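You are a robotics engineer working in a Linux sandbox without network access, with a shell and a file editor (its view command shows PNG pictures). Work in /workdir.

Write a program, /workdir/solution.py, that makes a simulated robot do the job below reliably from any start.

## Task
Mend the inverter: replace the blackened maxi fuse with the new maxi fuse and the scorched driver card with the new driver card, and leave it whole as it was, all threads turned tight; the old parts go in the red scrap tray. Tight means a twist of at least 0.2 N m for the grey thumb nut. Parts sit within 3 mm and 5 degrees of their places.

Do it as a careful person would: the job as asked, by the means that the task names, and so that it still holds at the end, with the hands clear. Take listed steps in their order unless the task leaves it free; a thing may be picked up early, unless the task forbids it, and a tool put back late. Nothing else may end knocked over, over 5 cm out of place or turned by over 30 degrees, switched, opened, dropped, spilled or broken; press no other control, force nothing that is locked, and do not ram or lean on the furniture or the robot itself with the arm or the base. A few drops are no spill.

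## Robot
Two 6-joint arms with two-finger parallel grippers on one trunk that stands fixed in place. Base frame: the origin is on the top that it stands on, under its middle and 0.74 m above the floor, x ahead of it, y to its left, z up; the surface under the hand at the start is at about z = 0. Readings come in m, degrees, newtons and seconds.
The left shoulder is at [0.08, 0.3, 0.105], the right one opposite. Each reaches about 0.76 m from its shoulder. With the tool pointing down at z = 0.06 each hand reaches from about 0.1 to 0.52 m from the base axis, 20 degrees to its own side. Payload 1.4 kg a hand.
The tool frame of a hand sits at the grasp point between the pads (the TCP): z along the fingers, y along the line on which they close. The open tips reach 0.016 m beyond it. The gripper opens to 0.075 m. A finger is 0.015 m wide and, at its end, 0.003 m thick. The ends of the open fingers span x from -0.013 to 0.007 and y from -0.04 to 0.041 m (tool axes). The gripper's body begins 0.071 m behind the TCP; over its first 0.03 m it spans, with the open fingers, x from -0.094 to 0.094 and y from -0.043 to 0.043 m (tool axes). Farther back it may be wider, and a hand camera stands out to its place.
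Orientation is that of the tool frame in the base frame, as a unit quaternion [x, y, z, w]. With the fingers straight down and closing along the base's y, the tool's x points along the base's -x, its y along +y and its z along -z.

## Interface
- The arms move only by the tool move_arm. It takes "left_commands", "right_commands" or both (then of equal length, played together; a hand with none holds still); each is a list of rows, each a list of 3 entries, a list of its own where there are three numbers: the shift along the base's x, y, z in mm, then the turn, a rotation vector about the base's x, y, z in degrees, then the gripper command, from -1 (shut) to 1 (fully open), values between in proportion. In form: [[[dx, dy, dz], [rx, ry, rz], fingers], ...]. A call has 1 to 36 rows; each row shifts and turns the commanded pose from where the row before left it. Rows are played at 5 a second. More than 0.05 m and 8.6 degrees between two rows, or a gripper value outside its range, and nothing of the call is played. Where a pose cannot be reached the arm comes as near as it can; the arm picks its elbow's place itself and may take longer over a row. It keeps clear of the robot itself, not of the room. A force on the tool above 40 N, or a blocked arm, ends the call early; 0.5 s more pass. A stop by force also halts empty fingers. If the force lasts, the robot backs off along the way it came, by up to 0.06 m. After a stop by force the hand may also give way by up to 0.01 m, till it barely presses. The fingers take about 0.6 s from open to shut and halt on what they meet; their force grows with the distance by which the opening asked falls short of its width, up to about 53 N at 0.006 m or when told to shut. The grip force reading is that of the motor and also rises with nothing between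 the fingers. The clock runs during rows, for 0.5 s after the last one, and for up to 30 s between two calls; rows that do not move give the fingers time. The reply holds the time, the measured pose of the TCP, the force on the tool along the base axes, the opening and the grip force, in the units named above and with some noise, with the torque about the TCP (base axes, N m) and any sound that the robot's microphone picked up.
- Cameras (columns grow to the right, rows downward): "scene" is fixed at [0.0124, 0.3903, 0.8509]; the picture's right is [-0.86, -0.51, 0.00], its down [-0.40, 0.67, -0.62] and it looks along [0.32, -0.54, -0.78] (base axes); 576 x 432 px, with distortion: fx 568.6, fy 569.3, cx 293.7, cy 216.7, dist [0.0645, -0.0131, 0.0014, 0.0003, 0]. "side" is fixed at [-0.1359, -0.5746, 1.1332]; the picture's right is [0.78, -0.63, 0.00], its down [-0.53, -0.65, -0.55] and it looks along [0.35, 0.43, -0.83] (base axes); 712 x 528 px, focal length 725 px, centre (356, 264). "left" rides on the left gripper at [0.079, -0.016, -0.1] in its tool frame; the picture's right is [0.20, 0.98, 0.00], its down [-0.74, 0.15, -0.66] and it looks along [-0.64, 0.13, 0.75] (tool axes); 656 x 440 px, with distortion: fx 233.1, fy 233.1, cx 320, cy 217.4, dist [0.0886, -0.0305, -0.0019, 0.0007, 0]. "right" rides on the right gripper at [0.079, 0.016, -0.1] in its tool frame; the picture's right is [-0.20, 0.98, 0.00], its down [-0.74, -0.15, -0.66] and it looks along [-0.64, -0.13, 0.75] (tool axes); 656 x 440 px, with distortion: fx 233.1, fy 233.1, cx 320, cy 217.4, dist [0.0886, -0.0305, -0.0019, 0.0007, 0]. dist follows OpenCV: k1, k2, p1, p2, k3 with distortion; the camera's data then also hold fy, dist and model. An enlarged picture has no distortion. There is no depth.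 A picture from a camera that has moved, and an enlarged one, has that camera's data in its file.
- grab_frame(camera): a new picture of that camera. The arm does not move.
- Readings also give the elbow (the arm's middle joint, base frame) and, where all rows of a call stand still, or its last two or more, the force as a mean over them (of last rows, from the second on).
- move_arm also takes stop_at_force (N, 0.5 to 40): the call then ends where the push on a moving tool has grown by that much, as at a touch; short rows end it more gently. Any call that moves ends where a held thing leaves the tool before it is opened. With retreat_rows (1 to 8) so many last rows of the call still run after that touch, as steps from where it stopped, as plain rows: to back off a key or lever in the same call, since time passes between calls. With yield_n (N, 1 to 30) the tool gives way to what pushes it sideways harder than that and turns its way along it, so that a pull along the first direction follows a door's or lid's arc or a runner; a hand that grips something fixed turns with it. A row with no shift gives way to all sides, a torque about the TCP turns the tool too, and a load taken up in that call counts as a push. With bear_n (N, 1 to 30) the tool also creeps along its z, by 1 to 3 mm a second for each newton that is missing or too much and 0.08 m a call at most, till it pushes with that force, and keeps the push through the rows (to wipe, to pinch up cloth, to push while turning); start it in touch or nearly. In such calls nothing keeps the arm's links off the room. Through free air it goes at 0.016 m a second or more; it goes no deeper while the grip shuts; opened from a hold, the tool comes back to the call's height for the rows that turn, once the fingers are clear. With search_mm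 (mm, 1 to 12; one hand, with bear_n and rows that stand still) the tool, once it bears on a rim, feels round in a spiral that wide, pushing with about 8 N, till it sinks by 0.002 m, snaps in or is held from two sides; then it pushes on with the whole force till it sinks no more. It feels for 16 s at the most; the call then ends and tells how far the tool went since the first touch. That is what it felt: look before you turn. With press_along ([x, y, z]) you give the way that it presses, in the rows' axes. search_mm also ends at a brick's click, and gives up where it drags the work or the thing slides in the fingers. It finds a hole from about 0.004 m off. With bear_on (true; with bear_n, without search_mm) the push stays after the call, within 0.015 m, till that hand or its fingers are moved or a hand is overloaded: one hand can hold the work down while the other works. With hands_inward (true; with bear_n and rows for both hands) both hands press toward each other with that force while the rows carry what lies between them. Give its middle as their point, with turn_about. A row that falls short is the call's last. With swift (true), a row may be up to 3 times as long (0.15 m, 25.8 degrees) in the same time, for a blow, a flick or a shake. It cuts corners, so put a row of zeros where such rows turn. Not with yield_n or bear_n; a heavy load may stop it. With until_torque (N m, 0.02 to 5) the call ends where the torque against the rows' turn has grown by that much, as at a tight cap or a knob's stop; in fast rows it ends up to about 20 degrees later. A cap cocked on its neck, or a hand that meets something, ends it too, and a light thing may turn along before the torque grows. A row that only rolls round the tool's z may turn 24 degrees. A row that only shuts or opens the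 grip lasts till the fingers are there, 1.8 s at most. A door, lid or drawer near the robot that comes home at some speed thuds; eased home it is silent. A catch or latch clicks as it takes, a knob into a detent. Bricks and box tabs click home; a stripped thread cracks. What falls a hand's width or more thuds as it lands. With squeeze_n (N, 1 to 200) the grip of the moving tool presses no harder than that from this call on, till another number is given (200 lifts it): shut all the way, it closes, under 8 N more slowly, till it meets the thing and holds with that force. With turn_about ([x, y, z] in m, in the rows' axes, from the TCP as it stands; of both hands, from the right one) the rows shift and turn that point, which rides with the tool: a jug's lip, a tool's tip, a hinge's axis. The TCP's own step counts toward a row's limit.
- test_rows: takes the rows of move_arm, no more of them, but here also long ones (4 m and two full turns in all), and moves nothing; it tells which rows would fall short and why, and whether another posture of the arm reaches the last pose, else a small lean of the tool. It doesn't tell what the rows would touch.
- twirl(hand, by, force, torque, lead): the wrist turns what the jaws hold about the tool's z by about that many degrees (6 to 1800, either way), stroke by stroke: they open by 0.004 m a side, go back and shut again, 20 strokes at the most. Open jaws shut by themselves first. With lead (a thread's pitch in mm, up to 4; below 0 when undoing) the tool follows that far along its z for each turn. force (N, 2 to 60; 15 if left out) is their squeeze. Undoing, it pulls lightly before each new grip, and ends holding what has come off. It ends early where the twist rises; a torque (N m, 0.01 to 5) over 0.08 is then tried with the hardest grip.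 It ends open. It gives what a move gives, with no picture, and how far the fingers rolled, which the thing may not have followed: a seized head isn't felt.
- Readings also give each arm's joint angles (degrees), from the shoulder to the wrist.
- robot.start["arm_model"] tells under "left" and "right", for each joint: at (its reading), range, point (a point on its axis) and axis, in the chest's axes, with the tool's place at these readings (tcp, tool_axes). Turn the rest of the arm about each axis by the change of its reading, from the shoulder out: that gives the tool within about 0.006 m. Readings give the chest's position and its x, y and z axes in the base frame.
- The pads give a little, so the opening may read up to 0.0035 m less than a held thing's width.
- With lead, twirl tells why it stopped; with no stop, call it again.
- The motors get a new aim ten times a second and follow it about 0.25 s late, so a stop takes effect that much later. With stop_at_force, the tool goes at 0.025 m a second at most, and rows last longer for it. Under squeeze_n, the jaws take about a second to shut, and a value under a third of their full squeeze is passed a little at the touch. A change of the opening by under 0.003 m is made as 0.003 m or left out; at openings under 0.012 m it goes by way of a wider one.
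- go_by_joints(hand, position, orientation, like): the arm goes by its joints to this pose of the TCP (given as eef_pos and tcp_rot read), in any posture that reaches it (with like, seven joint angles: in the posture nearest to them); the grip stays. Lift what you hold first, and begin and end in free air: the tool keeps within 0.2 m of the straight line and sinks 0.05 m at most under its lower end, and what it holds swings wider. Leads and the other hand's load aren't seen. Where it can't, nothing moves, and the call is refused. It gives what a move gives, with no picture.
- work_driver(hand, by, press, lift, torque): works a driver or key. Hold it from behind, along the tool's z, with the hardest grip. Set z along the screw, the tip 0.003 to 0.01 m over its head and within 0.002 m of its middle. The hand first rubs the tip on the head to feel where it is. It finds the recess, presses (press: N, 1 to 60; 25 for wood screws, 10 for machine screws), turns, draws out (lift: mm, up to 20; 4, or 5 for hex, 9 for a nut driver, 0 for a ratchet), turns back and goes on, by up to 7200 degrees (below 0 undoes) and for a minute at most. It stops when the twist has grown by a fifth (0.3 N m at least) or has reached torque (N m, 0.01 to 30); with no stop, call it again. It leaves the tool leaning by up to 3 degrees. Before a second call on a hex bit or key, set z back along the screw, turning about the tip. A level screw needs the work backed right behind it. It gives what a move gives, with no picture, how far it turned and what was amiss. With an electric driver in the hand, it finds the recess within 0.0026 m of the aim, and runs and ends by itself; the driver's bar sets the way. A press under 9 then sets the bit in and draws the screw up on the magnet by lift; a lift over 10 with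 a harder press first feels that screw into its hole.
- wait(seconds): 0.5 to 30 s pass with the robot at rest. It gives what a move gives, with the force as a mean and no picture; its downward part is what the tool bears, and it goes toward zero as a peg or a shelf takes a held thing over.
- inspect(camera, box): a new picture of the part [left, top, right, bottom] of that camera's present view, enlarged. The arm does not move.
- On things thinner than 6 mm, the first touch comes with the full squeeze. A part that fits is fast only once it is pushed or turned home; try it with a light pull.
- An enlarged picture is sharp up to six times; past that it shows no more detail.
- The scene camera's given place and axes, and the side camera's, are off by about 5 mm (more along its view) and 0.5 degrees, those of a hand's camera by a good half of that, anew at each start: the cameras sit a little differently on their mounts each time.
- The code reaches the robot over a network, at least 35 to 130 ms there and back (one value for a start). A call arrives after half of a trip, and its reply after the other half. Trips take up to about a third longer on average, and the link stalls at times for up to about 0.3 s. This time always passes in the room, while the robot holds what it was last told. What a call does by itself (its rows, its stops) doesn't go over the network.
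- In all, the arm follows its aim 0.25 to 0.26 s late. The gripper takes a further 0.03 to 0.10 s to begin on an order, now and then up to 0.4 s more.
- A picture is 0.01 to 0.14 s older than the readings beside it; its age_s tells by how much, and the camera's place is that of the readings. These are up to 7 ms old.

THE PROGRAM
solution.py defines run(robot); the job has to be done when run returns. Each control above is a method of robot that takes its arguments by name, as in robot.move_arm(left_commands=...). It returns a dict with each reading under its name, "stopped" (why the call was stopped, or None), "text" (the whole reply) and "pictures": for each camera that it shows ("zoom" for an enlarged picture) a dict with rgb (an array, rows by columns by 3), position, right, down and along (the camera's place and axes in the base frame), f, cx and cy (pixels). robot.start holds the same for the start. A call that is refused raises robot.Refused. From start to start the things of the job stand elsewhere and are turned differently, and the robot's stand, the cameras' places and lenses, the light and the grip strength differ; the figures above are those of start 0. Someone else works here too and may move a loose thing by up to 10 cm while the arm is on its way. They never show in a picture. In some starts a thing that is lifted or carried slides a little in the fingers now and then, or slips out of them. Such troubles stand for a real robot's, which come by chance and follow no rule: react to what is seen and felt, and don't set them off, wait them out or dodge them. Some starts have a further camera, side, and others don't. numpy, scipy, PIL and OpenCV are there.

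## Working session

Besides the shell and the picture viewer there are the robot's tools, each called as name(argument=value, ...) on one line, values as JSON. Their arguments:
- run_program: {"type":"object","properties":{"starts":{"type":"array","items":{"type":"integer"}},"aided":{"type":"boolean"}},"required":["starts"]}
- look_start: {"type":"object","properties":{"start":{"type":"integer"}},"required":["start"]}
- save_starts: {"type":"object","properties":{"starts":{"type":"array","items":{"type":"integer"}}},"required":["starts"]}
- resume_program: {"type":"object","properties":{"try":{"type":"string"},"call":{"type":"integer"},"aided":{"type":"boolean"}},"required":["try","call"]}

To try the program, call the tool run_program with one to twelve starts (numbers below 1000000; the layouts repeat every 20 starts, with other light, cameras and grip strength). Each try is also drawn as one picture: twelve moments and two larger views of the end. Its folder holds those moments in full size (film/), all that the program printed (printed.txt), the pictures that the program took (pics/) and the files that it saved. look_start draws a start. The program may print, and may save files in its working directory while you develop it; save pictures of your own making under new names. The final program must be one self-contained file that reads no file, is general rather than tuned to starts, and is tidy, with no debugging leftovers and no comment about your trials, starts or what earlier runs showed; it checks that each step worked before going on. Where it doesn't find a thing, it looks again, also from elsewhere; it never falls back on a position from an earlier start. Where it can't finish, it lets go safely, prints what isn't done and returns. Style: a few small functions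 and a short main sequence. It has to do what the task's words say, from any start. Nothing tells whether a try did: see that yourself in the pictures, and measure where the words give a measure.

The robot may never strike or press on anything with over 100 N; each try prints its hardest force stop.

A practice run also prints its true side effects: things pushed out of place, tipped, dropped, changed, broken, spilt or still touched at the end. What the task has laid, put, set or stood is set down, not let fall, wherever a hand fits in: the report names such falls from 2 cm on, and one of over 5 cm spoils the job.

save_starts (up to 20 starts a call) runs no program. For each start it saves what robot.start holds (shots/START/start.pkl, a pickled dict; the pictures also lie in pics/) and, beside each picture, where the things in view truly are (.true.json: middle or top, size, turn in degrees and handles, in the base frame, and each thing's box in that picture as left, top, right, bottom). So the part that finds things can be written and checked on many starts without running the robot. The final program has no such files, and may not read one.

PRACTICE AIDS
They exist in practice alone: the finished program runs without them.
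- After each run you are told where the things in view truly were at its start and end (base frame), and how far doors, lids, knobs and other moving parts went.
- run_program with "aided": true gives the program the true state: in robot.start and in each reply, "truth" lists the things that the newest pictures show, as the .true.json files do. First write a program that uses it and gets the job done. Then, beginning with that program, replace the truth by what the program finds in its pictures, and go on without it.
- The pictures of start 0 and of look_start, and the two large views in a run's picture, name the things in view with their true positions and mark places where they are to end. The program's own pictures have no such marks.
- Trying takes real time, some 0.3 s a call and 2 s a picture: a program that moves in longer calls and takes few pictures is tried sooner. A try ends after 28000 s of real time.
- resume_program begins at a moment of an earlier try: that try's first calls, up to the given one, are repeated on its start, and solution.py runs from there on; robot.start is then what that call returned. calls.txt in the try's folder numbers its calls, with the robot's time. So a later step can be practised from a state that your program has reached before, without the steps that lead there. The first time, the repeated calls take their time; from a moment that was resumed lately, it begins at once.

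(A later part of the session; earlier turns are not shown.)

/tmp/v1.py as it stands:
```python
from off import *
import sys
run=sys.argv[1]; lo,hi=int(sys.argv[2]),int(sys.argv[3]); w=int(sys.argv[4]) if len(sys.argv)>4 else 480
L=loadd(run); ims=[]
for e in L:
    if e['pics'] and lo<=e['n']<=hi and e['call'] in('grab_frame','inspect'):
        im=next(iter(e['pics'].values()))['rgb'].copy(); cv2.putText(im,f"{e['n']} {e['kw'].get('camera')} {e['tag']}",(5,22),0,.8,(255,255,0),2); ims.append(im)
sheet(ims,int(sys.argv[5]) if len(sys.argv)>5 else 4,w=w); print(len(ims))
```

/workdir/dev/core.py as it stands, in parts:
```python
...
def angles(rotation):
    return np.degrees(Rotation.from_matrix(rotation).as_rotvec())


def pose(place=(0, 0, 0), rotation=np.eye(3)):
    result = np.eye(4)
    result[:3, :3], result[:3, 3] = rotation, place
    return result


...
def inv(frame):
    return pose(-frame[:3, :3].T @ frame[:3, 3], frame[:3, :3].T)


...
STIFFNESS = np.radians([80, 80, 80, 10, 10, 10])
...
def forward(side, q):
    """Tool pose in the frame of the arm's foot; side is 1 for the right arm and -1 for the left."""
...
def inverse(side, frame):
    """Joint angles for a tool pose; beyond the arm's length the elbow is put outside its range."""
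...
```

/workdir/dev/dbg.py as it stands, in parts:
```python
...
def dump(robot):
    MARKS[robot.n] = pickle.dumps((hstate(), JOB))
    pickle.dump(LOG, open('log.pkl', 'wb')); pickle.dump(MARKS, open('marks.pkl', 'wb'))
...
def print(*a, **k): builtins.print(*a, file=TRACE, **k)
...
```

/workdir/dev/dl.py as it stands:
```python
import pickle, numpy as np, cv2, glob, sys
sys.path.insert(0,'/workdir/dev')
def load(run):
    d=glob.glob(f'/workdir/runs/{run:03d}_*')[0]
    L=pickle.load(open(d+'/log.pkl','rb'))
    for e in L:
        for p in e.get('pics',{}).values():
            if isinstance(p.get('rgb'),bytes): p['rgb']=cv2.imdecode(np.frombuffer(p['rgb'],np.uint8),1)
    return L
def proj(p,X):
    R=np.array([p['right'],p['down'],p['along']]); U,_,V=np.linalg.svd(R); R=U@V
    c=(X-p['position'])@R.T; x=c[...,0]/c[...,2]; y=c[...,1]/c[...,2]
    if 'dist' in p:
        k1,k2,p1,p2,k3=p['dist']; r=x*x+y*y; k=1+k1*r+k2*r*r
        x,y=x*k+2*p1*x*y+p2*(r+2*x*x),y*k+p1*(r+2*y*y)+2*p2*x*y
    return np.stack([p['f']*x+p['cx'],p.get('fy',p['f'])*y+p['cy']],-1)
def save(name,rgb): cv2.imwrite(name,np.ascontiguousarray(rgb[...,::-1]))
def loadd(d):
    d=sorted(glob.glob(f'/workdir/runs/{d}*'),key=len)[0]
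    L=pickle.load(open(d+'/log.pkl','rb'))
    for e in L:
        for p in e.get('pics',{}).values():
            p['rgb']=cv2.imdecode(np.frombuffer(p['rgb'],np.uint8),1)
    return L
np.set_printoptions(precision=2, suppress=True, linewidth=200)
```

View /tmp/m.png

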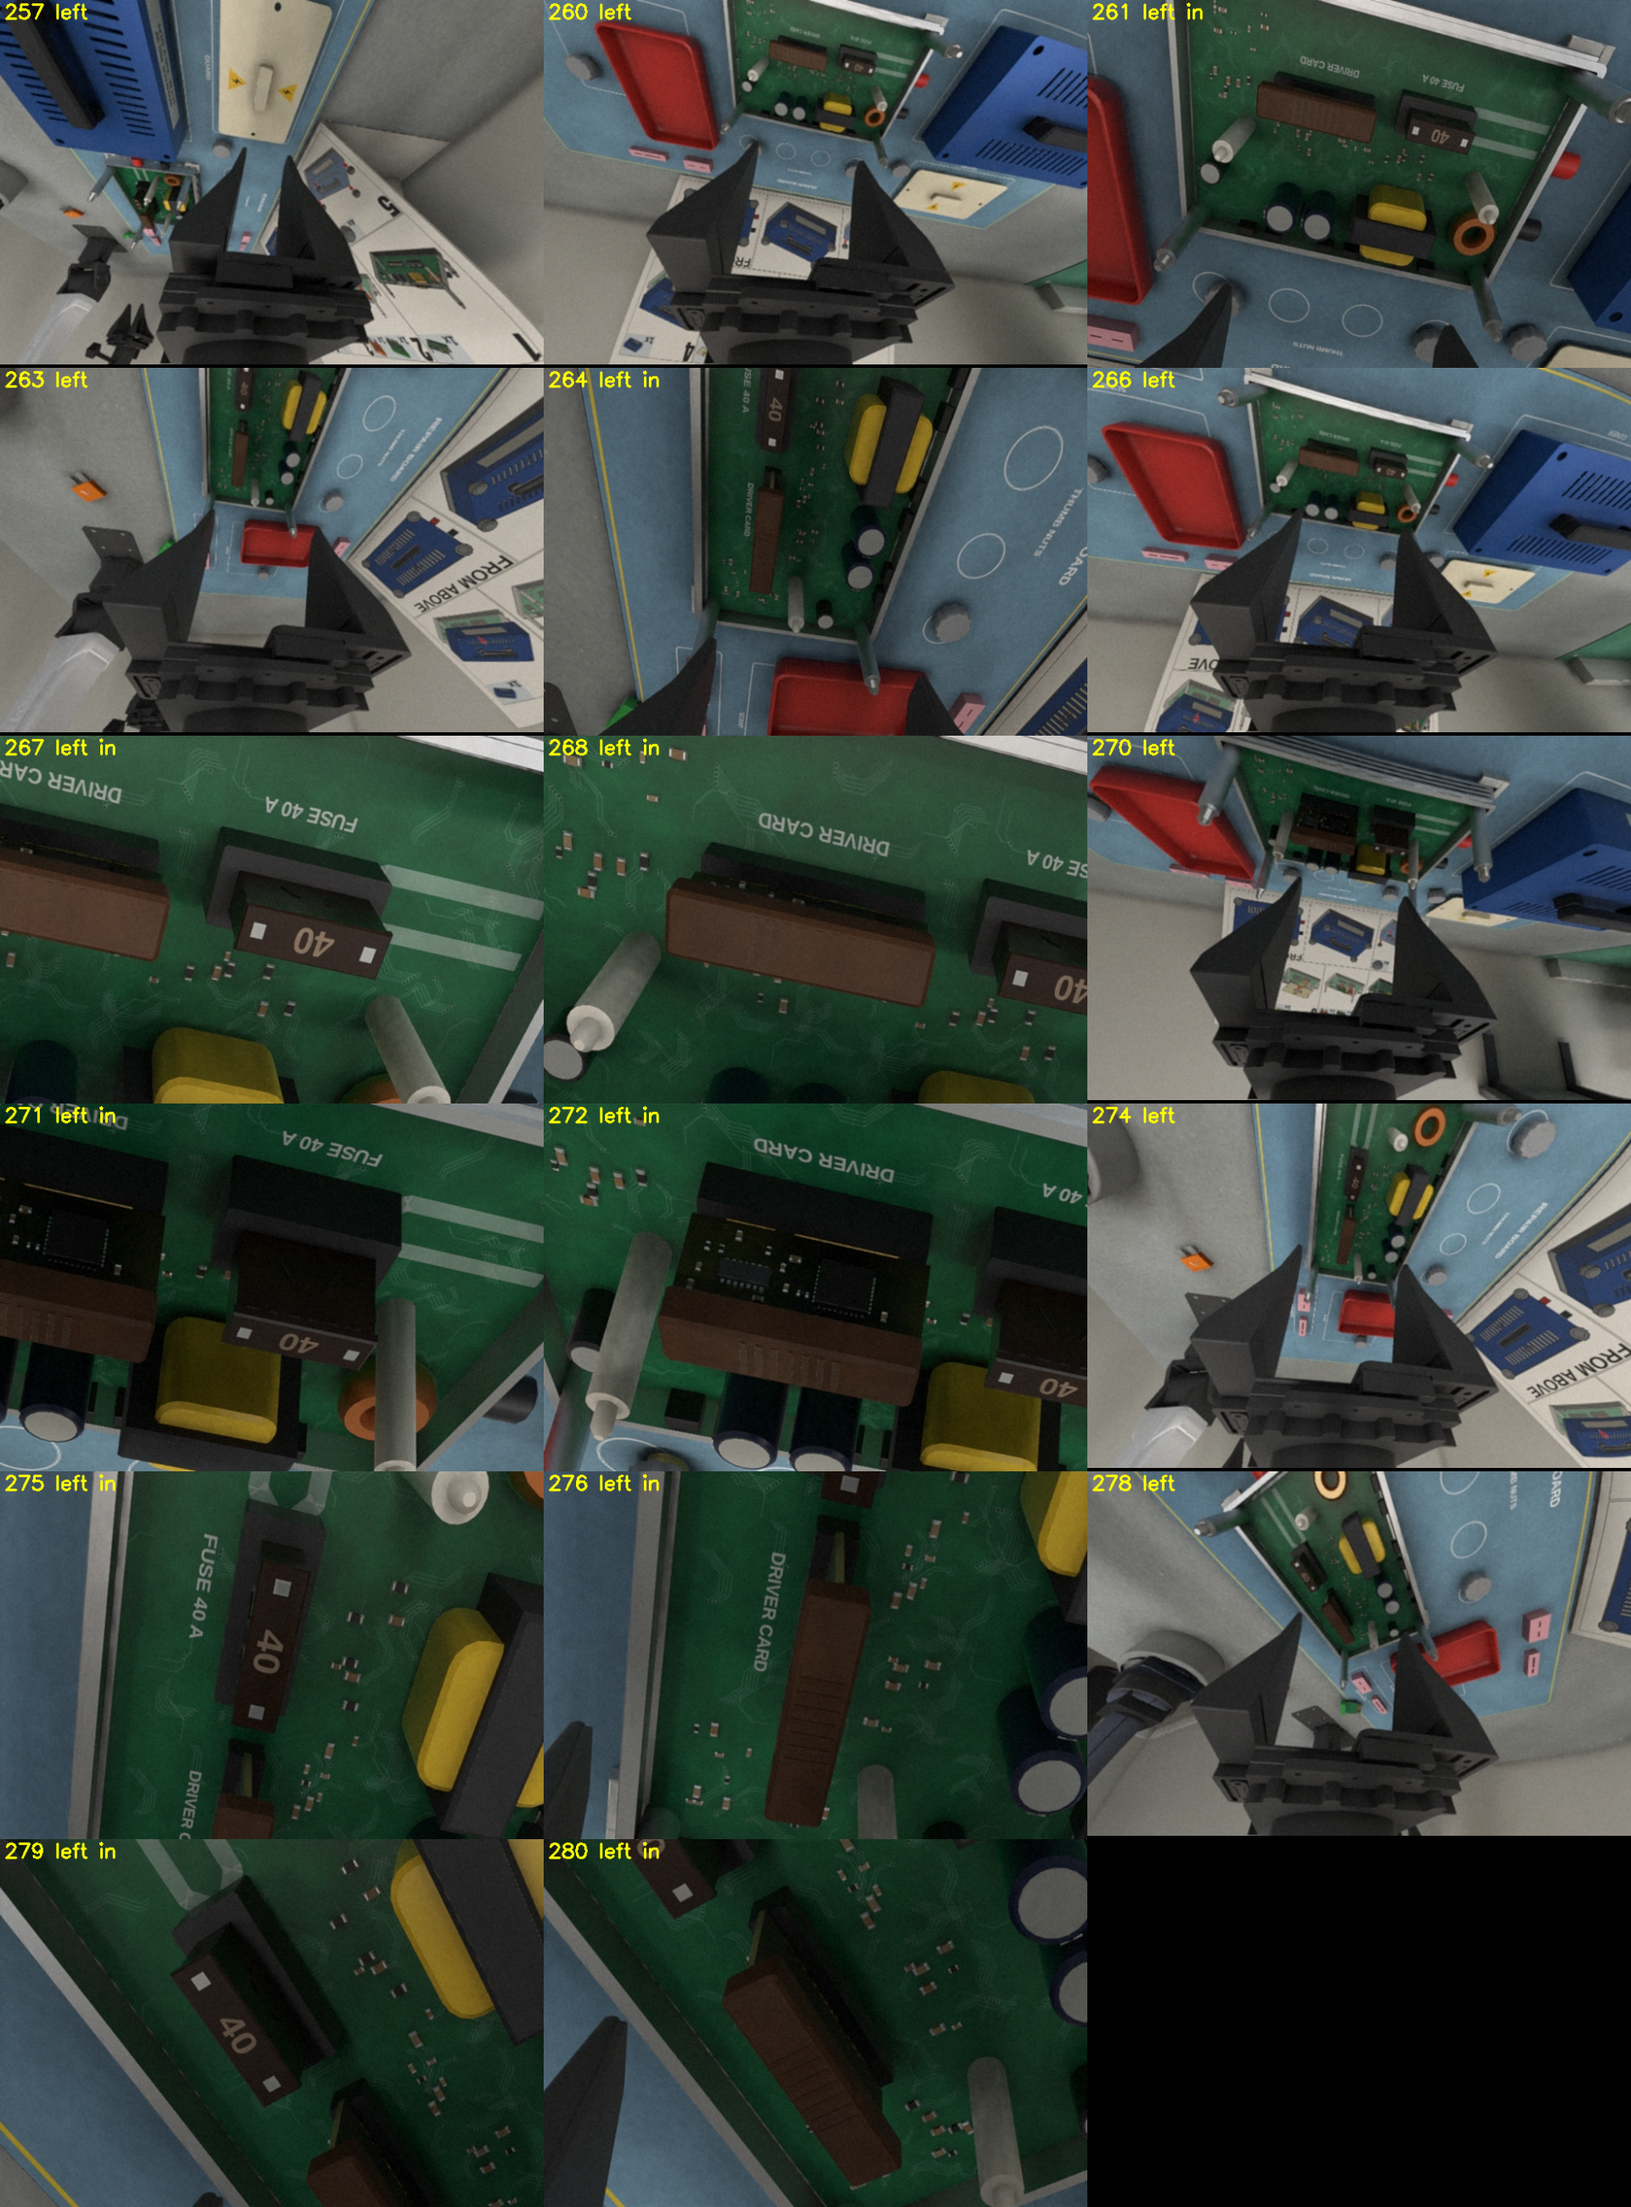

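```bash
cd /workdir && export PYTHONPATH=$PYTHONPATH:/workdir/dev; cat > /tmp/f1.py <<'E'
from off import *
import os
def qof(e,name):
    side=1 if name=='right' else -1
    r=pose(1000*np.array(e[name+'_eef_pos']),Rotation.from_quat(e[name+'_tcp_rot']).as_matrix())
    return inverse(side,inv(pose((60,-300*side,105)))@r)
OUT={}
for d in sorted(glob.glob('runs/01[2-7]*')):
    L=pickle.load(open(d+'/log.pkl','rb'))
    for name in ('left','right'):
        rows=[]
        for e in L:
            if e['call']=='move_arm' and name+'_commands' in e['kw'] and not e['stopped'] and 'out of reach' not in e['text']:
                cm=e['kw'][name+'_commands']; h=e['hands'][name]
                if len(cm)<3 or len(cm)==36 or any(np.abs(np.r_[c[0],c[1]]).sum()>0 for c in cm[-2:]): continue
                q=qof(e,name); rows.append(np.r_[q,q-h['q'],h['command']-q,len(cm),e[name+'_width'],e[name+'_finger_force'],e['n']])
        if len(rows)<8: continue
        A=np.array(rows); OUT[d,name]=A; s=''
        for j in range(6):
            up=A[(A[:,6+j]>.15)&(A[:,6+j]<3),12+j]; dn=A[(A[:,6+j]<-.15)&(A[:,6+j]>-3),12+j]
            f=lambda v:'%5.2f(%4.2f)'%(np.median(v),1.48*np.median(abs(v-np.median(v)))) if len(v)>2 else '     -     '
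            s+=f(up)+f(dn)+'|'
        print(d[5:],name[0],len(A),s)
pickle.dump(OUT,open('/tmp/lag.pkl','wb'))
E
python3 /tmp/f1.py
```

```text
012_start1 l 67  0.57(0.20) 0.01(0.18)| 0.29(1.35)-1.75(1.36)| 0.65(2.02)-0.96(1.31)| 0.55(1.83)-0.97(1.91)| 0.24(0.17)-0.72(0.35)| 0.86(1.14)-0.27(1.72)|
012_start1 r 26  0.49(0.25)     -     | 0.74(0.31)-0.87(0.33)| 0.41(0.11)-0.77(0.32)|     -     -0.28(0.14)| 0.51(0.47)-0.38(0.25)| 1.03(0.54) 0.05(0.09)|
012_start19 l 53  0.71(0.22)-0.02(0.23)| 0.43(0.65)-1.17(0.77)| 1.77(0.38)-0.63(0.73)| 0.53(0.45)-1.07(0.58)| 0.66(0.24)-0.33(0.32)| 0.99(0.32)-0.03(0.27)|
012_start19 r 33  0.46(0.03)-0.44(0.36)| 1.14(0.52)-1.16(0.43)| 0.25(0.85)-0.99(0.83)| 0.60(0.50)-1.25(0.80)| 0.43(0.40)-0.83(0.36)| 0.49(0.38)-0.77(0.40)|
012_start3 l 89  0.48(0.53)-0.79(0.42)| 0.17(0.25)-1.52(0.80)| 0.65(0.41)-0.95(0.49)| 0.52(0.66) 0.00(0.31)| 0.80(0.24)-0.55(0.60)|-0.28(0.40)-1.71(0.44)|
012_start4 l 85  0.01(0.60)-1.36(0.70)| 0.79(0.83)-1.44(0.44)|-0.36(1.41)-1.87(1.52)| 1.45(1.03)-0.51(0.80)| 0.61(0.46)-1.80(1.44)| 0.17(0.55)-1.54(1.08)|
013_start19 l 31  0.97(0.10) 0.13(0.16)| 0.38(0.37)-2.04(0.40)| 1.65(0.77) 0.56(0.02)| 0.01(0.16)-1.21(0.29)| 0.56(0.07)-0.54(0.04)|     -      0.18(0.03)|
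014_start19 l 201  0.85(0.34) 0.04(0.39)| 0.35(0.36)-1.98(0.51)| 0.88(1.41)-1.27(1.18)| 0.39(0.57)-1.33(1.04)| 0.96(0.71)-0.05(0.60)| 1.06(0.61) 0.05(0.58)|
015_start21 r 8      -          -     |     -          -     |     -          -     |     -          -     | 0.38(0.12)-0.36(0.17)|     -          -     |
015_start22 r 8      -          -     |     -          -     |     -          -     |     -          -     | 0.36(0.18)-0.33(0.01)|     -     -0.65(0.21)|
015_start26 r 8      -          -     |     -          -     |     -          -     |     -          -     | 0.53(0.10)-0.46(0.11)|     -          -     |
015_start29 r 8      -          -     |     -          -     |     -          -     |     -          -     | 0.45(0.32)-0.35(0.30)|     -          -     |
015_start30 r 8      -          -     |     -          -     |     -          -     |     -          -     | 0.47(0.16)     -     |     -          -     |
015_start31 r 8      -          -     |     -          -     |     -          -     |     -          -     | 0.53(0.15)     -     |     -          -     |
015_start36 r 8      -          -     |     -          -     |     -          -     |     -          -     | 0.36(0.11)-0.51(0.18)|     -          -     |
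015_start38 r 8      -          -     |     -          -     |     -          -     |     -          -     | 0.67(0.12)-0.74(0.02)|     -          -     |
016_start22 r 59  0.44(0.50)-0.35(0.43)| 1.58(1.95) 1.44(2.27)| 1.09(2.35)-0.06(2.14)|-3.93(5.03)-1.25(3.18)| 0.62(0.63) 0.17(0.93)| 0.89(0.86)-0.06(0.87)|
016_start25 l 39  0.58(1.01)-0.70(0.22)| 0.87(0.93)-0.26(1.10)| 0.16(0.97)-1.34(0.33)|10.31(1.90)-0.80(0.76)| 0.71(1.34)-1.00(2.13)| 7.51(4.31) 0.63(4.85)|
016_start25 r 41  2.34(0.36) 1.45(0.28)| 0.20(1.02)-1.37(0.56)|-3.26(1.73)-4.74(0.57)| 6.32(2.45) 7.41(3.55)|-2.74(1.42)-3.62(2.35)|-2.90(2.15)-3.64(0.64)|
016_start31 r 24  0.25(0.12)-0.39(0.15)| 0.74(0.34)-0.92(0.51)| 0.78(0.06)-0.52(0.36)| 0.00(0.65)-0.76(0.08)| 0.64(0.12)-0.55(0.08)| 0.41(0.22)-0.63(0.16)|
017_start0 r 26      -          -     |     -          -     |     -          -     |-1.07(1.90)-1.01(0.10)|     -     -0.75(0.37)|-0.00(0.12)-1.03(0.15)|
```

```bash
cd /workdir && export PYTHONPATH=$PYTHONPATH:/workdir/dev; cat > /tmp/f2.py <<'E'
from off import *
import sys
def qof(e,name):
    side=1 if name=='right' else -1
    r=pose(1000*np.array(e[name+'_eef_pos']),Rotation.from_quat(e[name+'_tcp_rot']).as_matrix())
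    return inverse(side,inv(pose((60,-300*side,105)))@r)
def lagF(e,name):
    side=1 if name=='right' else -1; q=qof(e,name); T=forward(side,q)
    J=np.array([np.r_[(forward(side,q+.01*u)[:3,3]-T[:3,3])/1000,np.radians(angles(forward(side,q+.01*u)[:3,:3]@T[:3,:3].T))] for u in np.eye(6)])/np.radians(.01)
    return -(J@np.r_[e[name+'_wrist_force'],e[name+'_ft_torque']])/STIFFNESS
if __name__=='__main__':
  d,name,lo,hi=sys.argv[1],sys.argv[2],int(sys.argv[3]),int(sys.argv[4])
  L=pickle.load(open('runs/'+d+'/log.pkl','rb'))
  for e in L:
    if e['call']=='move_arm' and name+'_commands' in e['kw'] and lo<=e['n']<=hi:
        h=e['hands'][name]; q=qof(e,name); lf=lagF(e,name); side=1 if name=='right' else -1
        A=forward(side,h['command']); B=forward(side,q+lf)
        print(e['n'],len(e['kw'][name+'_commands']),'lagF',lf.round(1),'diff',(h['command']-q-lf).round(1),'cart',(A[:3,3]-B[:3,3]).round(0),(e['stopped'] or '')[:30],[l[:60] for l in e['text'].split('\n') if not l.startswith(('time','left_','right_','chest','stop')) and 'allow a turn' not in l] or '')
E
python3 /tmp/f2.py 017_start0 right 0 40; python3 /tmp/f2.py 016_start25 left 10 135
```

```text
1 6 lagF [-0.1  0.2  1.1  5.8  1.2 -0.4] diff [-0.1 -1.1 -0.8 -6.  -0.7  1.1] cart [27. -9.  1.]  
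2 1 lagF [-0.   0.2  1.2  6.2  0.6 -0.4] diff [-0.1 -1.1 -0.9 -6.4 -0.2  1.1] cart [ 28. -11.   1.]  
4 1 lagF [-0.1  0.3  0.9  4.5  1.4 -0.4] diff [-0.1 -1.1 -0.6 -4.7 -1.   0.8] cart [22. -6.  3.]  
6 1 lagF [-0.   0.1  0.9  5.1  0.5 -0.3] diff [-0.3 -0.9 -0.6 -5.4 -0.2  0.6] cart [ 23. -10.   1.]  
8 7 lagF [ 0.2 -0.5 -1.4 -6.1 -1.1  0. ] diff [ 0.1  1.5  0.3  6.7  0.9 -0.5] cart [-27.  -8.  -5.]  
20 10 lagF [-0.2  0.4  1.3  5.2  0.2  1.4] diff [ 0.3 -0.6 -0.7 -6.6  0.7 -3. ] cart [11. 19. 23.]  
21 3 lagF [-0.1  0.2  1.3  6.3  0.4  1.2] diff [ 0.2 -0.3 -1.  -7.4  0.3 -2.3] cart [12. 23. 24.]  
23 8 lagF [-0.  -0.7 -1.6 -7.4  0.3  0.6] diff [-0.4  1.8  0.1  7.3 -1.1 -0.2] cart [-14. -15. -31.]  
24 3 lagF [-0.2 -0.6 -1.6 -7.8  0.8  0.5] diff [-0.2  1.7  0.   7.7 -1.6 -0.5] cart [-16. -14. -31.]  
26 8 lagF [-0.2  0.4  1.2  5.1  0.8 -0.7] diff [-0.5 -0.8 -0.2 -6.9 -1.8  0.8] cart [14. 16. 27.]  
27 3 lagF [-0.3  0.4  1.3  6.   1.1 -0.8] diff [-0.4 -0.8 -0.4 -7.7 -2.1  0.5] cart [16. 18. 30.]  
29 16 lagF [ 0.3  0.7  0.9  3.2 -1.   1. ] diff [-0.4  0.5 -0.6 -4.4  1.3 -2.2] cart [ 4. -2. 17.]  
30 3 lagF [ 0.5  0.6  0.8  2.6 -1.3  0.8] diff [-0.6  0.5 -0.6 -3.4  1.6 -1.7] cart [ 5. -4. 13.]  
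32 9 lagF [-0.5 -0.3  0.1  0.7  2.1 -0.6] diff [-0.2  0.3 -0.5  0.8 -2.9  1.2] cart [-3.  8. -1.]  
33 3 lagF [-0.5 -0.3  0.1  0.6  2.2 -0.5] diff [-0.3  0.3 -0.3  0.5 -3.1  0.8] cart [-3.  8. -2.]  
35 9 lagF [-0.6  0.5  0.8  2.6  2.1 -0.2] diff [-0.3  0.7  0.  -4.9 -3.7  0.5] cart [-4.  9. 17.]  
36 3 lagF [-0.3  0.3  0.6  1.9  1.   0.1] diff [-0.5  0.9  0.3 -4.4 -2.2 -0.1] cart [-1.  4. 12.]  
38 15 lagF [ 0.2  0.5  0.8  2.3 -0.4  0.9] diff [-0.1  0.8 -0.2 -4.3  1.  -2.5] cart [ 3. -0. 12.]  
39 3 lagF [ 0.4  0.5  0.7  2.2 -0.9  0.7] diff [-0.3  0.9 -0.1 -4.4  1.6 -2.1] cart [ 4. -3. 11.]  
10 6 lagF [-0.1  0.3  1.2  5.5  1.1 -0.3] diff [-0.4 -1.5  0.1 -6.3 -0.7  1. ] cart [24.  9.  0.]  
11 1 lagF [-0.   0.3  1.2  5.6  0.9 -0.2] diff [-0.5 -1.5  0.  -6.4 -0.5  0.8] cart [24. 10. -0.]  
13 1 lagF [-0.2  0.1  1.1  6.7  1.5 -0.4] diff [-0.2 -1.2 -0.2 -7.3 -1.   0.9] cart [29. 10. -2.]  
15 1 lagF [-0.3  0.3  1.3  7.   2.1 -0.7] diff [-0.2 -1.4 -0.3 -7.6 -1.8  1.1] cart [32.  8. -1.]  
17 7 lagF [ 0.1 -0.6 -1.6 -7.1 -0.5 -0.2] diff [-0.1  0.7  1.9  6.9  0.2 -0.6] cart [-35.   8.  -7.]  
47 2 lagF [ 0.2 -0.7 -0.5  1.9 -0.9 -0. ] diff [-0.2 -0.8 -0.1 -1.2  0.6 -0.3] cart [5. 2. 3.]  
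48 14 lagF [ 0.6  0.4  1.3  4.8 -2.8  0.3] diff [-0.5 -0.9 -0.4 -5.9  1.6 -1. ] cart [13. -6. 28.]  
49 8 lagF [-0.3  0.7  1.   4.   1.7  0.8] diff [-0.3 -0.6 -0.1 -5.  -2.7 -0.2] cart [-1. -8. 24.]  
52 6 lagF [ 0.2  0.5 -0.3  0.4  0.3  0.7] diff [ 0.2 -0.1 -0.4 -0.1 -0.6  0.5] cart [-2. -2.  3.]  
55 4 lagF [ 0.8  1.2  1.3  6.1 -3.   2.2] diff [-0.2 -0.2 -0.  -5.2  1.4 -0.2] cart [10. -6. 20.]  
56 4 lagF [ 0.7  0.8  1.3  4.8 -3.2  2.7] diff [-0.1 -0.1  0.2 -1.1  0.9 -0.1] cart [ 3. -0.  3.]  
57 4 lagF [ 0.9  0.6  1.5  4.3 -4.7  3. ] diff [-0.3 -0.8  0.2  1.6  2.2  0.2] cart [ 7.  4. -4.]  
58 4 lagF [ 0.3  2.1  1.8 10.  -2.4  4.6] diff [ 0.3 -1.   0.  -1.8 -0.1 -0.8] cart [ 1. -5. 12.]  
59 3 lagF [-0.6  1.1  1.3  5.7 -0.2  5.1] diff [ 0.6  0.3  0.5  3.6 -2.4  0.2] cart [-16.   6. -16.]  
60 3 lagF [-0.7  1.6  1.4  8.   0.1  6.2] diff [ 0.4  0.   0.5  2.3 -2.7  0.7] cart [-14.   4. -10.]  
61 3 lagF [-0.5  2.2  1.9 10.8 -0.2  7.4] diff [ 0.3 -0.5  0.2  0.4 -1.3  0.9] cart [-6.  0.  1.]  
62 3 lagF [-0.   1.2  1.6  6.8 -1.9  7.5] diff [-0.3  0.9  0.7  4.9  0.7  1.5] cart [ -6.  14. -26.]  
63 8 lagF [ 0.7  3.  -1.1  8.3 -6.2  9.4] diff [0.3 0.1 0.1 4.  1.4 0.4] cart [ -2.   8. -16.]  
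64 4 lagF [ 1.1  3.3 -1.9  7.2 -9.2 11. ] diff [0.4 0.8 0.2 5.3 0.8 0.4] cart [ -6.  11. -24.]  
65 4 lagF [  2.    3.5  -2.3   6.7 -12.8  12.6] diff [-0.2  1.7  0.5  4.9  0.7  0.4] cart [ -4.  14. -29.]  
66 4 lagF [ 0.4  0.2 -0.5 -1.  -3.2  2.1] diff [  1.9   6.4  -1.2  12.4 -13.3  14.1] cart [-63.  16. -75.] stopped in row 3 (left hand):  
67 4 lagF [ 1.5  2.1 -0.1  6.4 -7.7  6. ] diff [-0.2 -0.5  0.  -4.5  2.1 -1.9] cart [12. -6. 20.]  
68 4 lagF [ 1.7  1.9 -1.3  4.1 -8.8  7.6] diff [-0.1 -0.5 -0.1  0.5 -0.8 -0.8] cart [-1. -0.  3.]  
69 4 lagF [  1.8   1.1  -1.8  -0.2 -10.6   8.5] diff [-0.  -0.4  0.4  7.4 -3.  -0. ] cart [-14.  10. -26.]  
70 4 lagF [  2.1   2.3  -1.2   4.9 -12.7  10.3] diff [ 0.  -0.6 -0.   4.2 -4.5 -0.4] cart [-16.   6.  -8.]  
71 4 lagF [  2.5   2.7  -0.5   7.2 -14.5  11.8] diff [-0.1 -1.2  0.5  3.8 -5.8 -0.8] cart [-20.   9.  -4.]  
73 1 lagF [ 2.   2.8  1.4 11.7 -8.6  9.9] diff [ 0.1 -1.6 -0.1  0.6 -4.5 -0.9] cart [-12.  -0.  12.]  
79 4 lagF [ 0.1 -0.8 -1.1 -4.  -1.5 -0.2] diff [-0.2 -0.7  0.1  5.6  1.5 -0.2] cart [  2.   6. -15.]  
80 20 lagF [-0.5 -0.2 -1.2 -4.9  1.1 -0.4] diff [ 0.8  1.8 -2.9  7.1  1.  -0.4] cart [-16.   6.   9.]  
81 12 lagF [-0.3  0.3  0.2 -1.9  2.8 -1.1] diff [ 0.6  0.6 -1.8  3.  -0.6 -0.9] cart [-4. -2.  7.]  
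84 12 lagF [ 0.1  0.8  0.8 -0.6  1.8  0.1] diff [ 0.5 -0.3 -1.7 -0.4  1.  -2. ] cart [12. -3.  5.]  
85 1 lagF [ 0.  -0.1 -0.1 -0.1 -0.3  0. ] diff [ 0.5  0.5 -0.8 -1.8  3.3 -1.8] cart [14.  4. -4.]  
86 9 lagF [ 0.1 -0.2 -0.3  1.3 -3.1  1.2] diff [ 1.4 -0.  -3.7  0.8  3.4 -1.2] cart [8. 1. 6.]  
123 4 lagF [ 0.5 -0.1  0.7  2.3  1.1 -0.2] diff [-0.4 -0.1 -3.3 -1.2 -1.6 -0.8] cart [14. -6. 13.]  
124 11 lagF [ 0.8  0.2  0.8  3.3 -2.8  0.1] diff [-1.2 -1.  -0.5 -4.1  4.2 -3.2] cart [ 23. -14.  14.]  
125 10 lagF [-0.3  0.2  0.3 -0.2  2.2 -0.5] diff [-0.5 -0.1 -0.5 -0.5 -0.8 -2.2] cart [ 2. -5.  7.]  
128 14 lagF [ 0.1 -0.6 -1.4 -6.5 -0.7 -1.7] diff [ 0.3  0.1  0.2  5.4  2.5 -0.7] cart [  1.  15. -18.]  
131 11 lagF [-0.2  0.5  0.7  2.1  1.2 -0.2] diff [-0.5 -0.7 -0.5 -3.   0.4 -2.5] cart [ 8. -9. 18.]  
132 3 lagF [-0.1  0.5  1.4  5.7  0.5  0.8] diff [-0.6 -1.5 -1.2 -6.5  0.9 -3.5] cart [ 15. -21.  39.]  
133 3 lagF [ 0.5 -0.6 -0.7 -2.4 -2.  -0.6] diff [-0.7 -0.4 -0.4  1.7  3.1 -2.1] cart [12.  6. -0.]  
134 3 lagF [-0.4 -0.4 -0.4 -1.2  1.9 -0.5] diff [-0.5 -0.3 -0.6  0.4 -0.9 -2.1] cart [ 1. -1.  7.]  
135 3 lagF [-0.7 -0.3 -1.1 -5.4  3.  -1.3] diff [-0.5  0.5  0.1  4.5 -2.3 -1.4] cart [ -8.   8. -19.]  
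```

```bash
cd /workdir && export PYTHONPATH=$PYTHONPATH:/workdir/dev; python3 - <<'E'
from off import *
O=pickle.load(open('/tmp/lag.pkl','rb'))
A=O['runs/014_start19','left']
for r in A:
    if 303<=r[-1]<=345: print(int(r[-1]),int(r[18]),'dq',r[6:12],'lag',r[12:18])
A=O['runs/016_start25','right']
for r in A:
    if 90<=r[-1]<=116: print(int(r[-1]),int(r[18]),'dq',r[6:12],'lag',r[12:18])
E
```

```text
303 4 dq [ 0.37  1.42 -0.79  1.12  0.04 -0.25] lag [ 1.16 -1.11 -1.58  1.75  0.71  0.32]
304 3 dq [-0.08 -0.54 -0.1   0.18 -0.04 -0.05] lag [ 1.36 -4.02  0.05  1.57  0.75  0.36]
305 3 dq [ 0.37 -1.5   0.15  0.43  0.3   0.01] lag [ 1.2  -4.58  0.15  1.14  0.44  0.35]
306 3 dq [-0.47  0.25 -1.28  2.14 -0.91  0.5 ] lag [ 0.47 -2.11 -1.89  1.45  0.04  1.2 ]
307 3 dq [-0.03  0.5  -0.58  0.41 -0.05  0.19] lag [ 0.13 -1.25 -2.47  1.04  0.09  1.01]
308 3 dq [-0.09  0.72 -0.86  0.78  0.08 -0.47] lag [ 0.2  -1.4  -1.87 -0.7   1.4   0.11]
309 3 dq [ 0.28 -0.24  0.22 -0.22  0.06 -0.03] lag [ 0.96 -2.64 -0.83 -2.09  2.    0.09]
310 3 dq [ 0.03  0.05 -0.03  0.01  0.12  0.02] lag [ 1.07 -2.58 -0.35 -3.48  2.48  0.04]
311 3 dq [ 0.16  0.01  0.04 -0.1   0.37 -0.02] lag [ 1.01 -2.48  0.08 -4.77  2.59  0.02]
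314 3 dq [-0.33  0.13  0.37 -0.37  0.09  0.3 ] lag [ 0.1  -1.42  0.15 -5.15  2.65  1.26]
315 3 dq [ 0.02  0.05  0.5  -0.58  0.03  0.51] lag [-0.05 -2.09  0.16 -6.23  2.79  0.87]
316 3 dq [-0.09 -0.08  0.33 -0.36 -0.11 -0.24] lag [-0.1  -2.73 -0.16 -6.96  3.03 -0.27]
317 3 dq [-0.11  0.03 -0.   -0.07  0.1  -0.52] lag [-0.05 -2.84 -1.42 -7.62  3.18 -0.17]
318 3 dq [ 0.23  0.02 -0.13 -1.04  0.36  0.37] lag [ 0.71 -2.97 -1.67 -7.23  2.97  0.83]
319 3 dq [ 0.22 -0.17  0.49 -0.43  0.15  0.05] lag [ 0.82 -3.23 -0.78 -6.8   2.81  0.78]
320 3 dq [ 0.   -0.   -0.02  0.02  0.    0.  ] lag [ 0.97 -3.81 -0.36 -6.82  2.81  0.78]
321 3 dq [ 0.   -0.07 -0.06  0.01  0.02  0.01] lag [ 1.12 -4.32 -0.21 -6.83  2.79  0.78]
322 3 dq [ 0.13 -0.31  0.19 -0.21  0.19 -0.02] lag [ 1.14 -4.52 -0.24 -6.62  2.61  0.8 ]
323 7 dq [-0.26  0.11  1.42 -1.68 -0.21  0.17] lag [ 0.04 -2.09 -0.42 -7.37  1.42  0.23]
324 3 dq [-0.31  0.08 -1.01  1.04 -0.28 -0.21] lag [ 0.17 -2.48 -2.83 -4.96  1.68 -0.68]
325 3 dq [-0.18  0.   -0.91  0.91 -0.15 -0.25] lag [ 0.26 -2.04 -3.35 -4.05  1.52 -0.83]
326 3 dq [ 0.34  0.01 -0.82  0.92 -0.02 -0.32] lag [ 1.   -1.61 -3.05 -4.06  1.38 -0.67]
327 3 dq [ 0.04  0.07  0.03  0.01 -0.01  0.04] lag [ 1.05 -1.25 -1.82 -4.21  1.26  0.67]
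328 3 dq [ 0.06  0.27 -0.09  0.03 -0.03  0.05] lag [ 1.13 -1.16 -1.38 -4.24  1.29  0.62]
329 3 dq [0.06 0.42 0.08 0.01 0.27 0.09] lag [ 1.07 -1.47 -1.06 -4.25  1.02  0.54]
330 3 dq [ 0.19 -1.24 -1.07 -2.52  0.54 -0.1 ] lag [ 0.87 -1.71  0.32 -1.73  0.48  0.63]
331 5 dq [-0.65  0.1   0.08  0.44 -0.05  0.05] lag [ 0.31 -0.35  1.65  0.29 -0.37  0.99]
332 4 dq [ 0.13 -0.01  1.37  1.99 -0.83 -0.11] lag [ 0.69  0.47  1.61  0.32 -0.39  1.41]
333 10 dq [ 0.35  0.13  1.66 -1.38 -0.05  0.16] lag [ 1.02  0.76  1.95 -1.69 -0.35  1.29]
334 3 dq [-0.75  0.12 -1.26  1.31 -0.08 -0.1 ] lag [ 0.44  0.34 -0.21  0.44 -0.29  1.21]
335 3 dq [ 0.39  0.42 -0.47  0.24 -0.01  0.05] lag [ 1.23  0.53 -0.27  0.2  -0.28  1.16]
336 3 dq [ 0.13  0.36 -0.26  0.01 -0.    0.04] lag [ 1.18  0.53 -0.29  0.19 -0.28  1.12]
337 3 dq [-0.3   0.2  -0.29  0.03  0.11  0.02] lag [ 0.39  0.33 -0.    0.16 -0.39  1.1 ]
338 3 dq [-0.09 -0.02 -0.05  0.06 -0.13 -0.08] lag [ 0.37 -1.14  1.27  0.11 -0.27  1.19]
339 3 dq [-0.02 -0.03  0.04 -0.01 -0.   -0.02] lag [ 0.39 -1.32  1.55  0.11 -0.26  1.21]
340 3 dq [ 0.02 -0.07  0.31 -0.    0.07 -0.01] lag [ 0.37 -1.44  1.5   0.12 -0.34  1.21]
341 3 dq [ 0.01 -0.09  0.09 -0.13  0.02  0.1 ] lag [ 0.36 -1.46  0.54  0.24 -0.36  1.11]
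342 3 dq [-0.04  0.02 -0.05  0.15 -0.03 -0.04] lag [ 0.4  -1.48  0.2   0.1  -0.33  1.16]
343 8 dq [ 0.53 -0.01  1.19 -1.11  0.03  0.11] lag [ 1.07  0.28  2.42 -2.03  1.02  1.32]
344 3 dq [ 0.51 -0.38 -0.17  0.32  0.91  0.21] lag [ 1.04 -1.7  -0.1   0.88  0.17  1.54]
345 3 dq [-0.35 -0.49 -0.03  0.75 -0.63  0.41] lag [ 0.22 -1.44 -0.52  0.57 -0.61  1.46]
94 8 dq [ -5.65 -33.1   24.22 -14.04 -34.45 -68.88] lag [ 1.14 -0.25 -5.38  9.55 -5.22 -4.12]
95 6 dq [  0.74   2.26  14.35 -16.2   -0.03   0.4 ] lag [ 1.72 -1.13 -3.28  9.36 -5.15 -4.36]
98 5 dq [ 0.21 -0.93  0.78 -0.08 -0.43  1.11] lag [ 2.51 -0.98 -2.08  6.41 -4.24 -4.43]
99 5 dq [ 2.02 -0.59 -0.14  1.13 -2.81 -5.25] lag [ 2.73 -1.37 -4.02 11.69 -5.44 -3.25]
100 4 dq [ 0.37 -0.21 -0.15  6.77 -1.68  0.58] lag [ 2.57 -1.53 -5.8  10.19 -4.97 -2.37]
101 4 dq [-0.2   0.09 -1.72 -0.95  0.12  1.47] lag [ 1.58 -1.78 -5.84  9.5  -3.69 -2.97]
102 3 dq [-0.83  1.97 -0.87 -0.36 -0.09 -0.08] lag [ 1.4  -0.75 -6.    9.86 -3.6  -2.89]
103 3 dq [ 0.73 -1.8  -0.08 -0.29  0.35 -0.65] lag [ 2.38 -2.19 -3.83  9.44 -3.32 -3.62]
104 3 dq [-0.45 -0.4   1.03 -0.17  0.38 -0.04] lag [ 1.45 -2.02 -3.93  9.62 -3.7  -3.59]
105 3 dq [ 0.82 -0.86  0.66 -0.2  -0.01 -0.01] lag [ 2.2  -1.53 -4.43  9.81 -3.69 -3.58]
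106 3 dq [-0.72  0.68 -0.08 -0.02 -0.07 -0.26] lag [ 1.64 -1.11 -5.38  9.83 -3.62 -3.32]
107 6 dq [ 0.71  1.64  3.05 -4.25  0.12  1.09] lag [ 2.07 -0.77 -3.55  8.65 -4.85 -3.17]
108 3 dq [-0.68  2.11 -1.24  0.68 -0.27  0.08] lag [ 1.6  -0.87 -4.48  7.97 -4.58 -3.25]
109 3 dq [ 0.25 -2.6   1.56 -0.93  0.01 -0.46] lag [ 2.51 -1.74 -3.58  7.41 -4.92 -4.18]
110 3 dq [ 0.13  1.73 -1.06  0.72 -0.09 -0.21] lag [ 2.61 -0.51 -4.67  6.7  -4.83 -3.97]
111 3 dq [ 0.08  0.75 -0.55  0.38  0.1   0.17] lag [ 2.53  0.09 -4.8   6.32 -4.92 -4.14]
112 3 dq [-0.05 -2.03  1.32 -0.82  0.03 -0.42] lag [ 2.49 -1.33 -3.35  5.47 -4.64 -4.28]
113 3 dq [ 0.18  1.7  -0.9   0.45  0.05  0.12] lag [ 2.31  0.32 -4.59  5.02 -4.69 -4.4 ]
114 3 dq [-0.46  1.17 -0.8   0.53 -0.03  0.  ] lag [ 1.68 -0.01 -4.22  4.49 -4.65 -4.4 ]
115 3 dq [-0.09 -2.91  1.74 -1.07  0.   -0.04] lag [ 1.75 -1.05 -3.17  3.72 -4.36 -4.58]
```

```bash
cd /workdir && export PYTHONPATH=$PYTHONPATH:/workdir/dev; python3 - <<'E'
from off import *
import collections
for d in sorted(glob.glob('runs/01[2-7]*')):
    L=pickle.load(open(d+'/log.pkl','rb'))
    for e in L:
        for l in e.get('text','').split('\n'):
            if 'out of reach' in l or 'robot' in l:
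                name='right' if 'right' in l[:12] else 'left'
                print(d[5:],e['n'],l[:330],e[name+'_eef_pos'],e['hands'][name]['command'])
E
export PYTHONPATH=$PYTHONPATH:/workdir/dev; python3 /tmp/v1.py 016_start31 54 70 480 3
```

```text
015_start20 23 right hand out of reach, approached as far as the arm can: row 4 (row 4: the arm would meet the robot's body; short by 0.002 m and 4.0 degrees) [0.174, -0.2913, 0.0789] [-13.59 -26.94 137.05  73.19  91.07  57.43]
015_start28 20 right hand out of reach, approached as far as the arm can: row 3 (row 3: the arm would meet the robot's body; short by 0.012 m and 1.0 degrees) [0.0174, -0.1269, 0.1237] [104.5  -10.59 120.54  73.13  88.54  -0.12]
016_start25 32 right hand out of reach, approached as far as the arm can: row 1 (row 1: the arm would meet the robot's body; short by 0.007 m and 1.0 degrees) [0.1112, -0.0807, 0.0239] [ 82.53  -3.59 136.27  45.33 114.29  90.01]
016_start25 33 right hand out of reach, approached as far as the arm can: row 1 (row 1: the arm would meet the robot's body; short by 0.013 m and 4.0 degrees) [0.1113, -0.0807, 0.0237] [ 82.53  -3.97 134.74  49.48 113.23  89.14]
016_start25 34 right hand out of reach, approached as far as the arm can: row 1 (row 1: the arm would meet the robot's body; short by 0.014 m and 4.0 degrees) [0.1113, -0.0807, 0.0237] [ 82.54  -3.74 134.52  49.83 113.24  89.09]
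016_start25 35 right hand out of reach, approached as far as the arm can: row 1 (row 1: the arm would meet the robot's body; short by 0.014 m and 4.0 degrees) [0.1113, -0.0807, 0.0237] [ 82.5   -3.66 134.44  49.9  113.13  88.9 ]
016_start25 36 right hand out of reach, approached as far as the arm can: row 1 (row 1: the arm would meet the robot's body; short by 0.015 m and 4.0 degrees) [0.1113, -0.0807, 0.0237] [ 82.5   -3.66 134.44  49.9  113.13  88.9 ]
016_start25 37 right hand out of reach, approached as far as the arm can: row 1 (row 1: the arm would meet the robot's body; short by 0.014 m and 4.0 degrees) [0.1113, -0.0807, 0.0237] [ 82.5   -3.66 134.44  49.9  113.13  88.9 ]
016_start25 38 right hand out of reach, approached as far as the arm can: row 1 (row 1: the arm would meet the robot's body; short by 0.014 m and 4.0 degrees) [0.1113, -0.0807, 0.0237] [ 82.5   -3.66 134.44  49.9  113.13  88.9 ]
016_start25 39 right hand out of reach, approached as far as the arm can: row 1 (row 1: the arm would meet the robot's body; short by 0.014 m and 4.0 degrees) [0.1113, -0.0807, 0.0237] [ 82.5   -3.66 134.44  49.9  113.13  88.9 ]
016_start25 41 right hand out of reach, approached as far as the arm can: row 1 (row 1: the arm would meet the robot's body; short by 0.011 m and 2.0 degrees) [0.1111, -0.0738, 0.024] [ 83.89 -13.83 129.55  58.99 114.46  90.27]
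6
```

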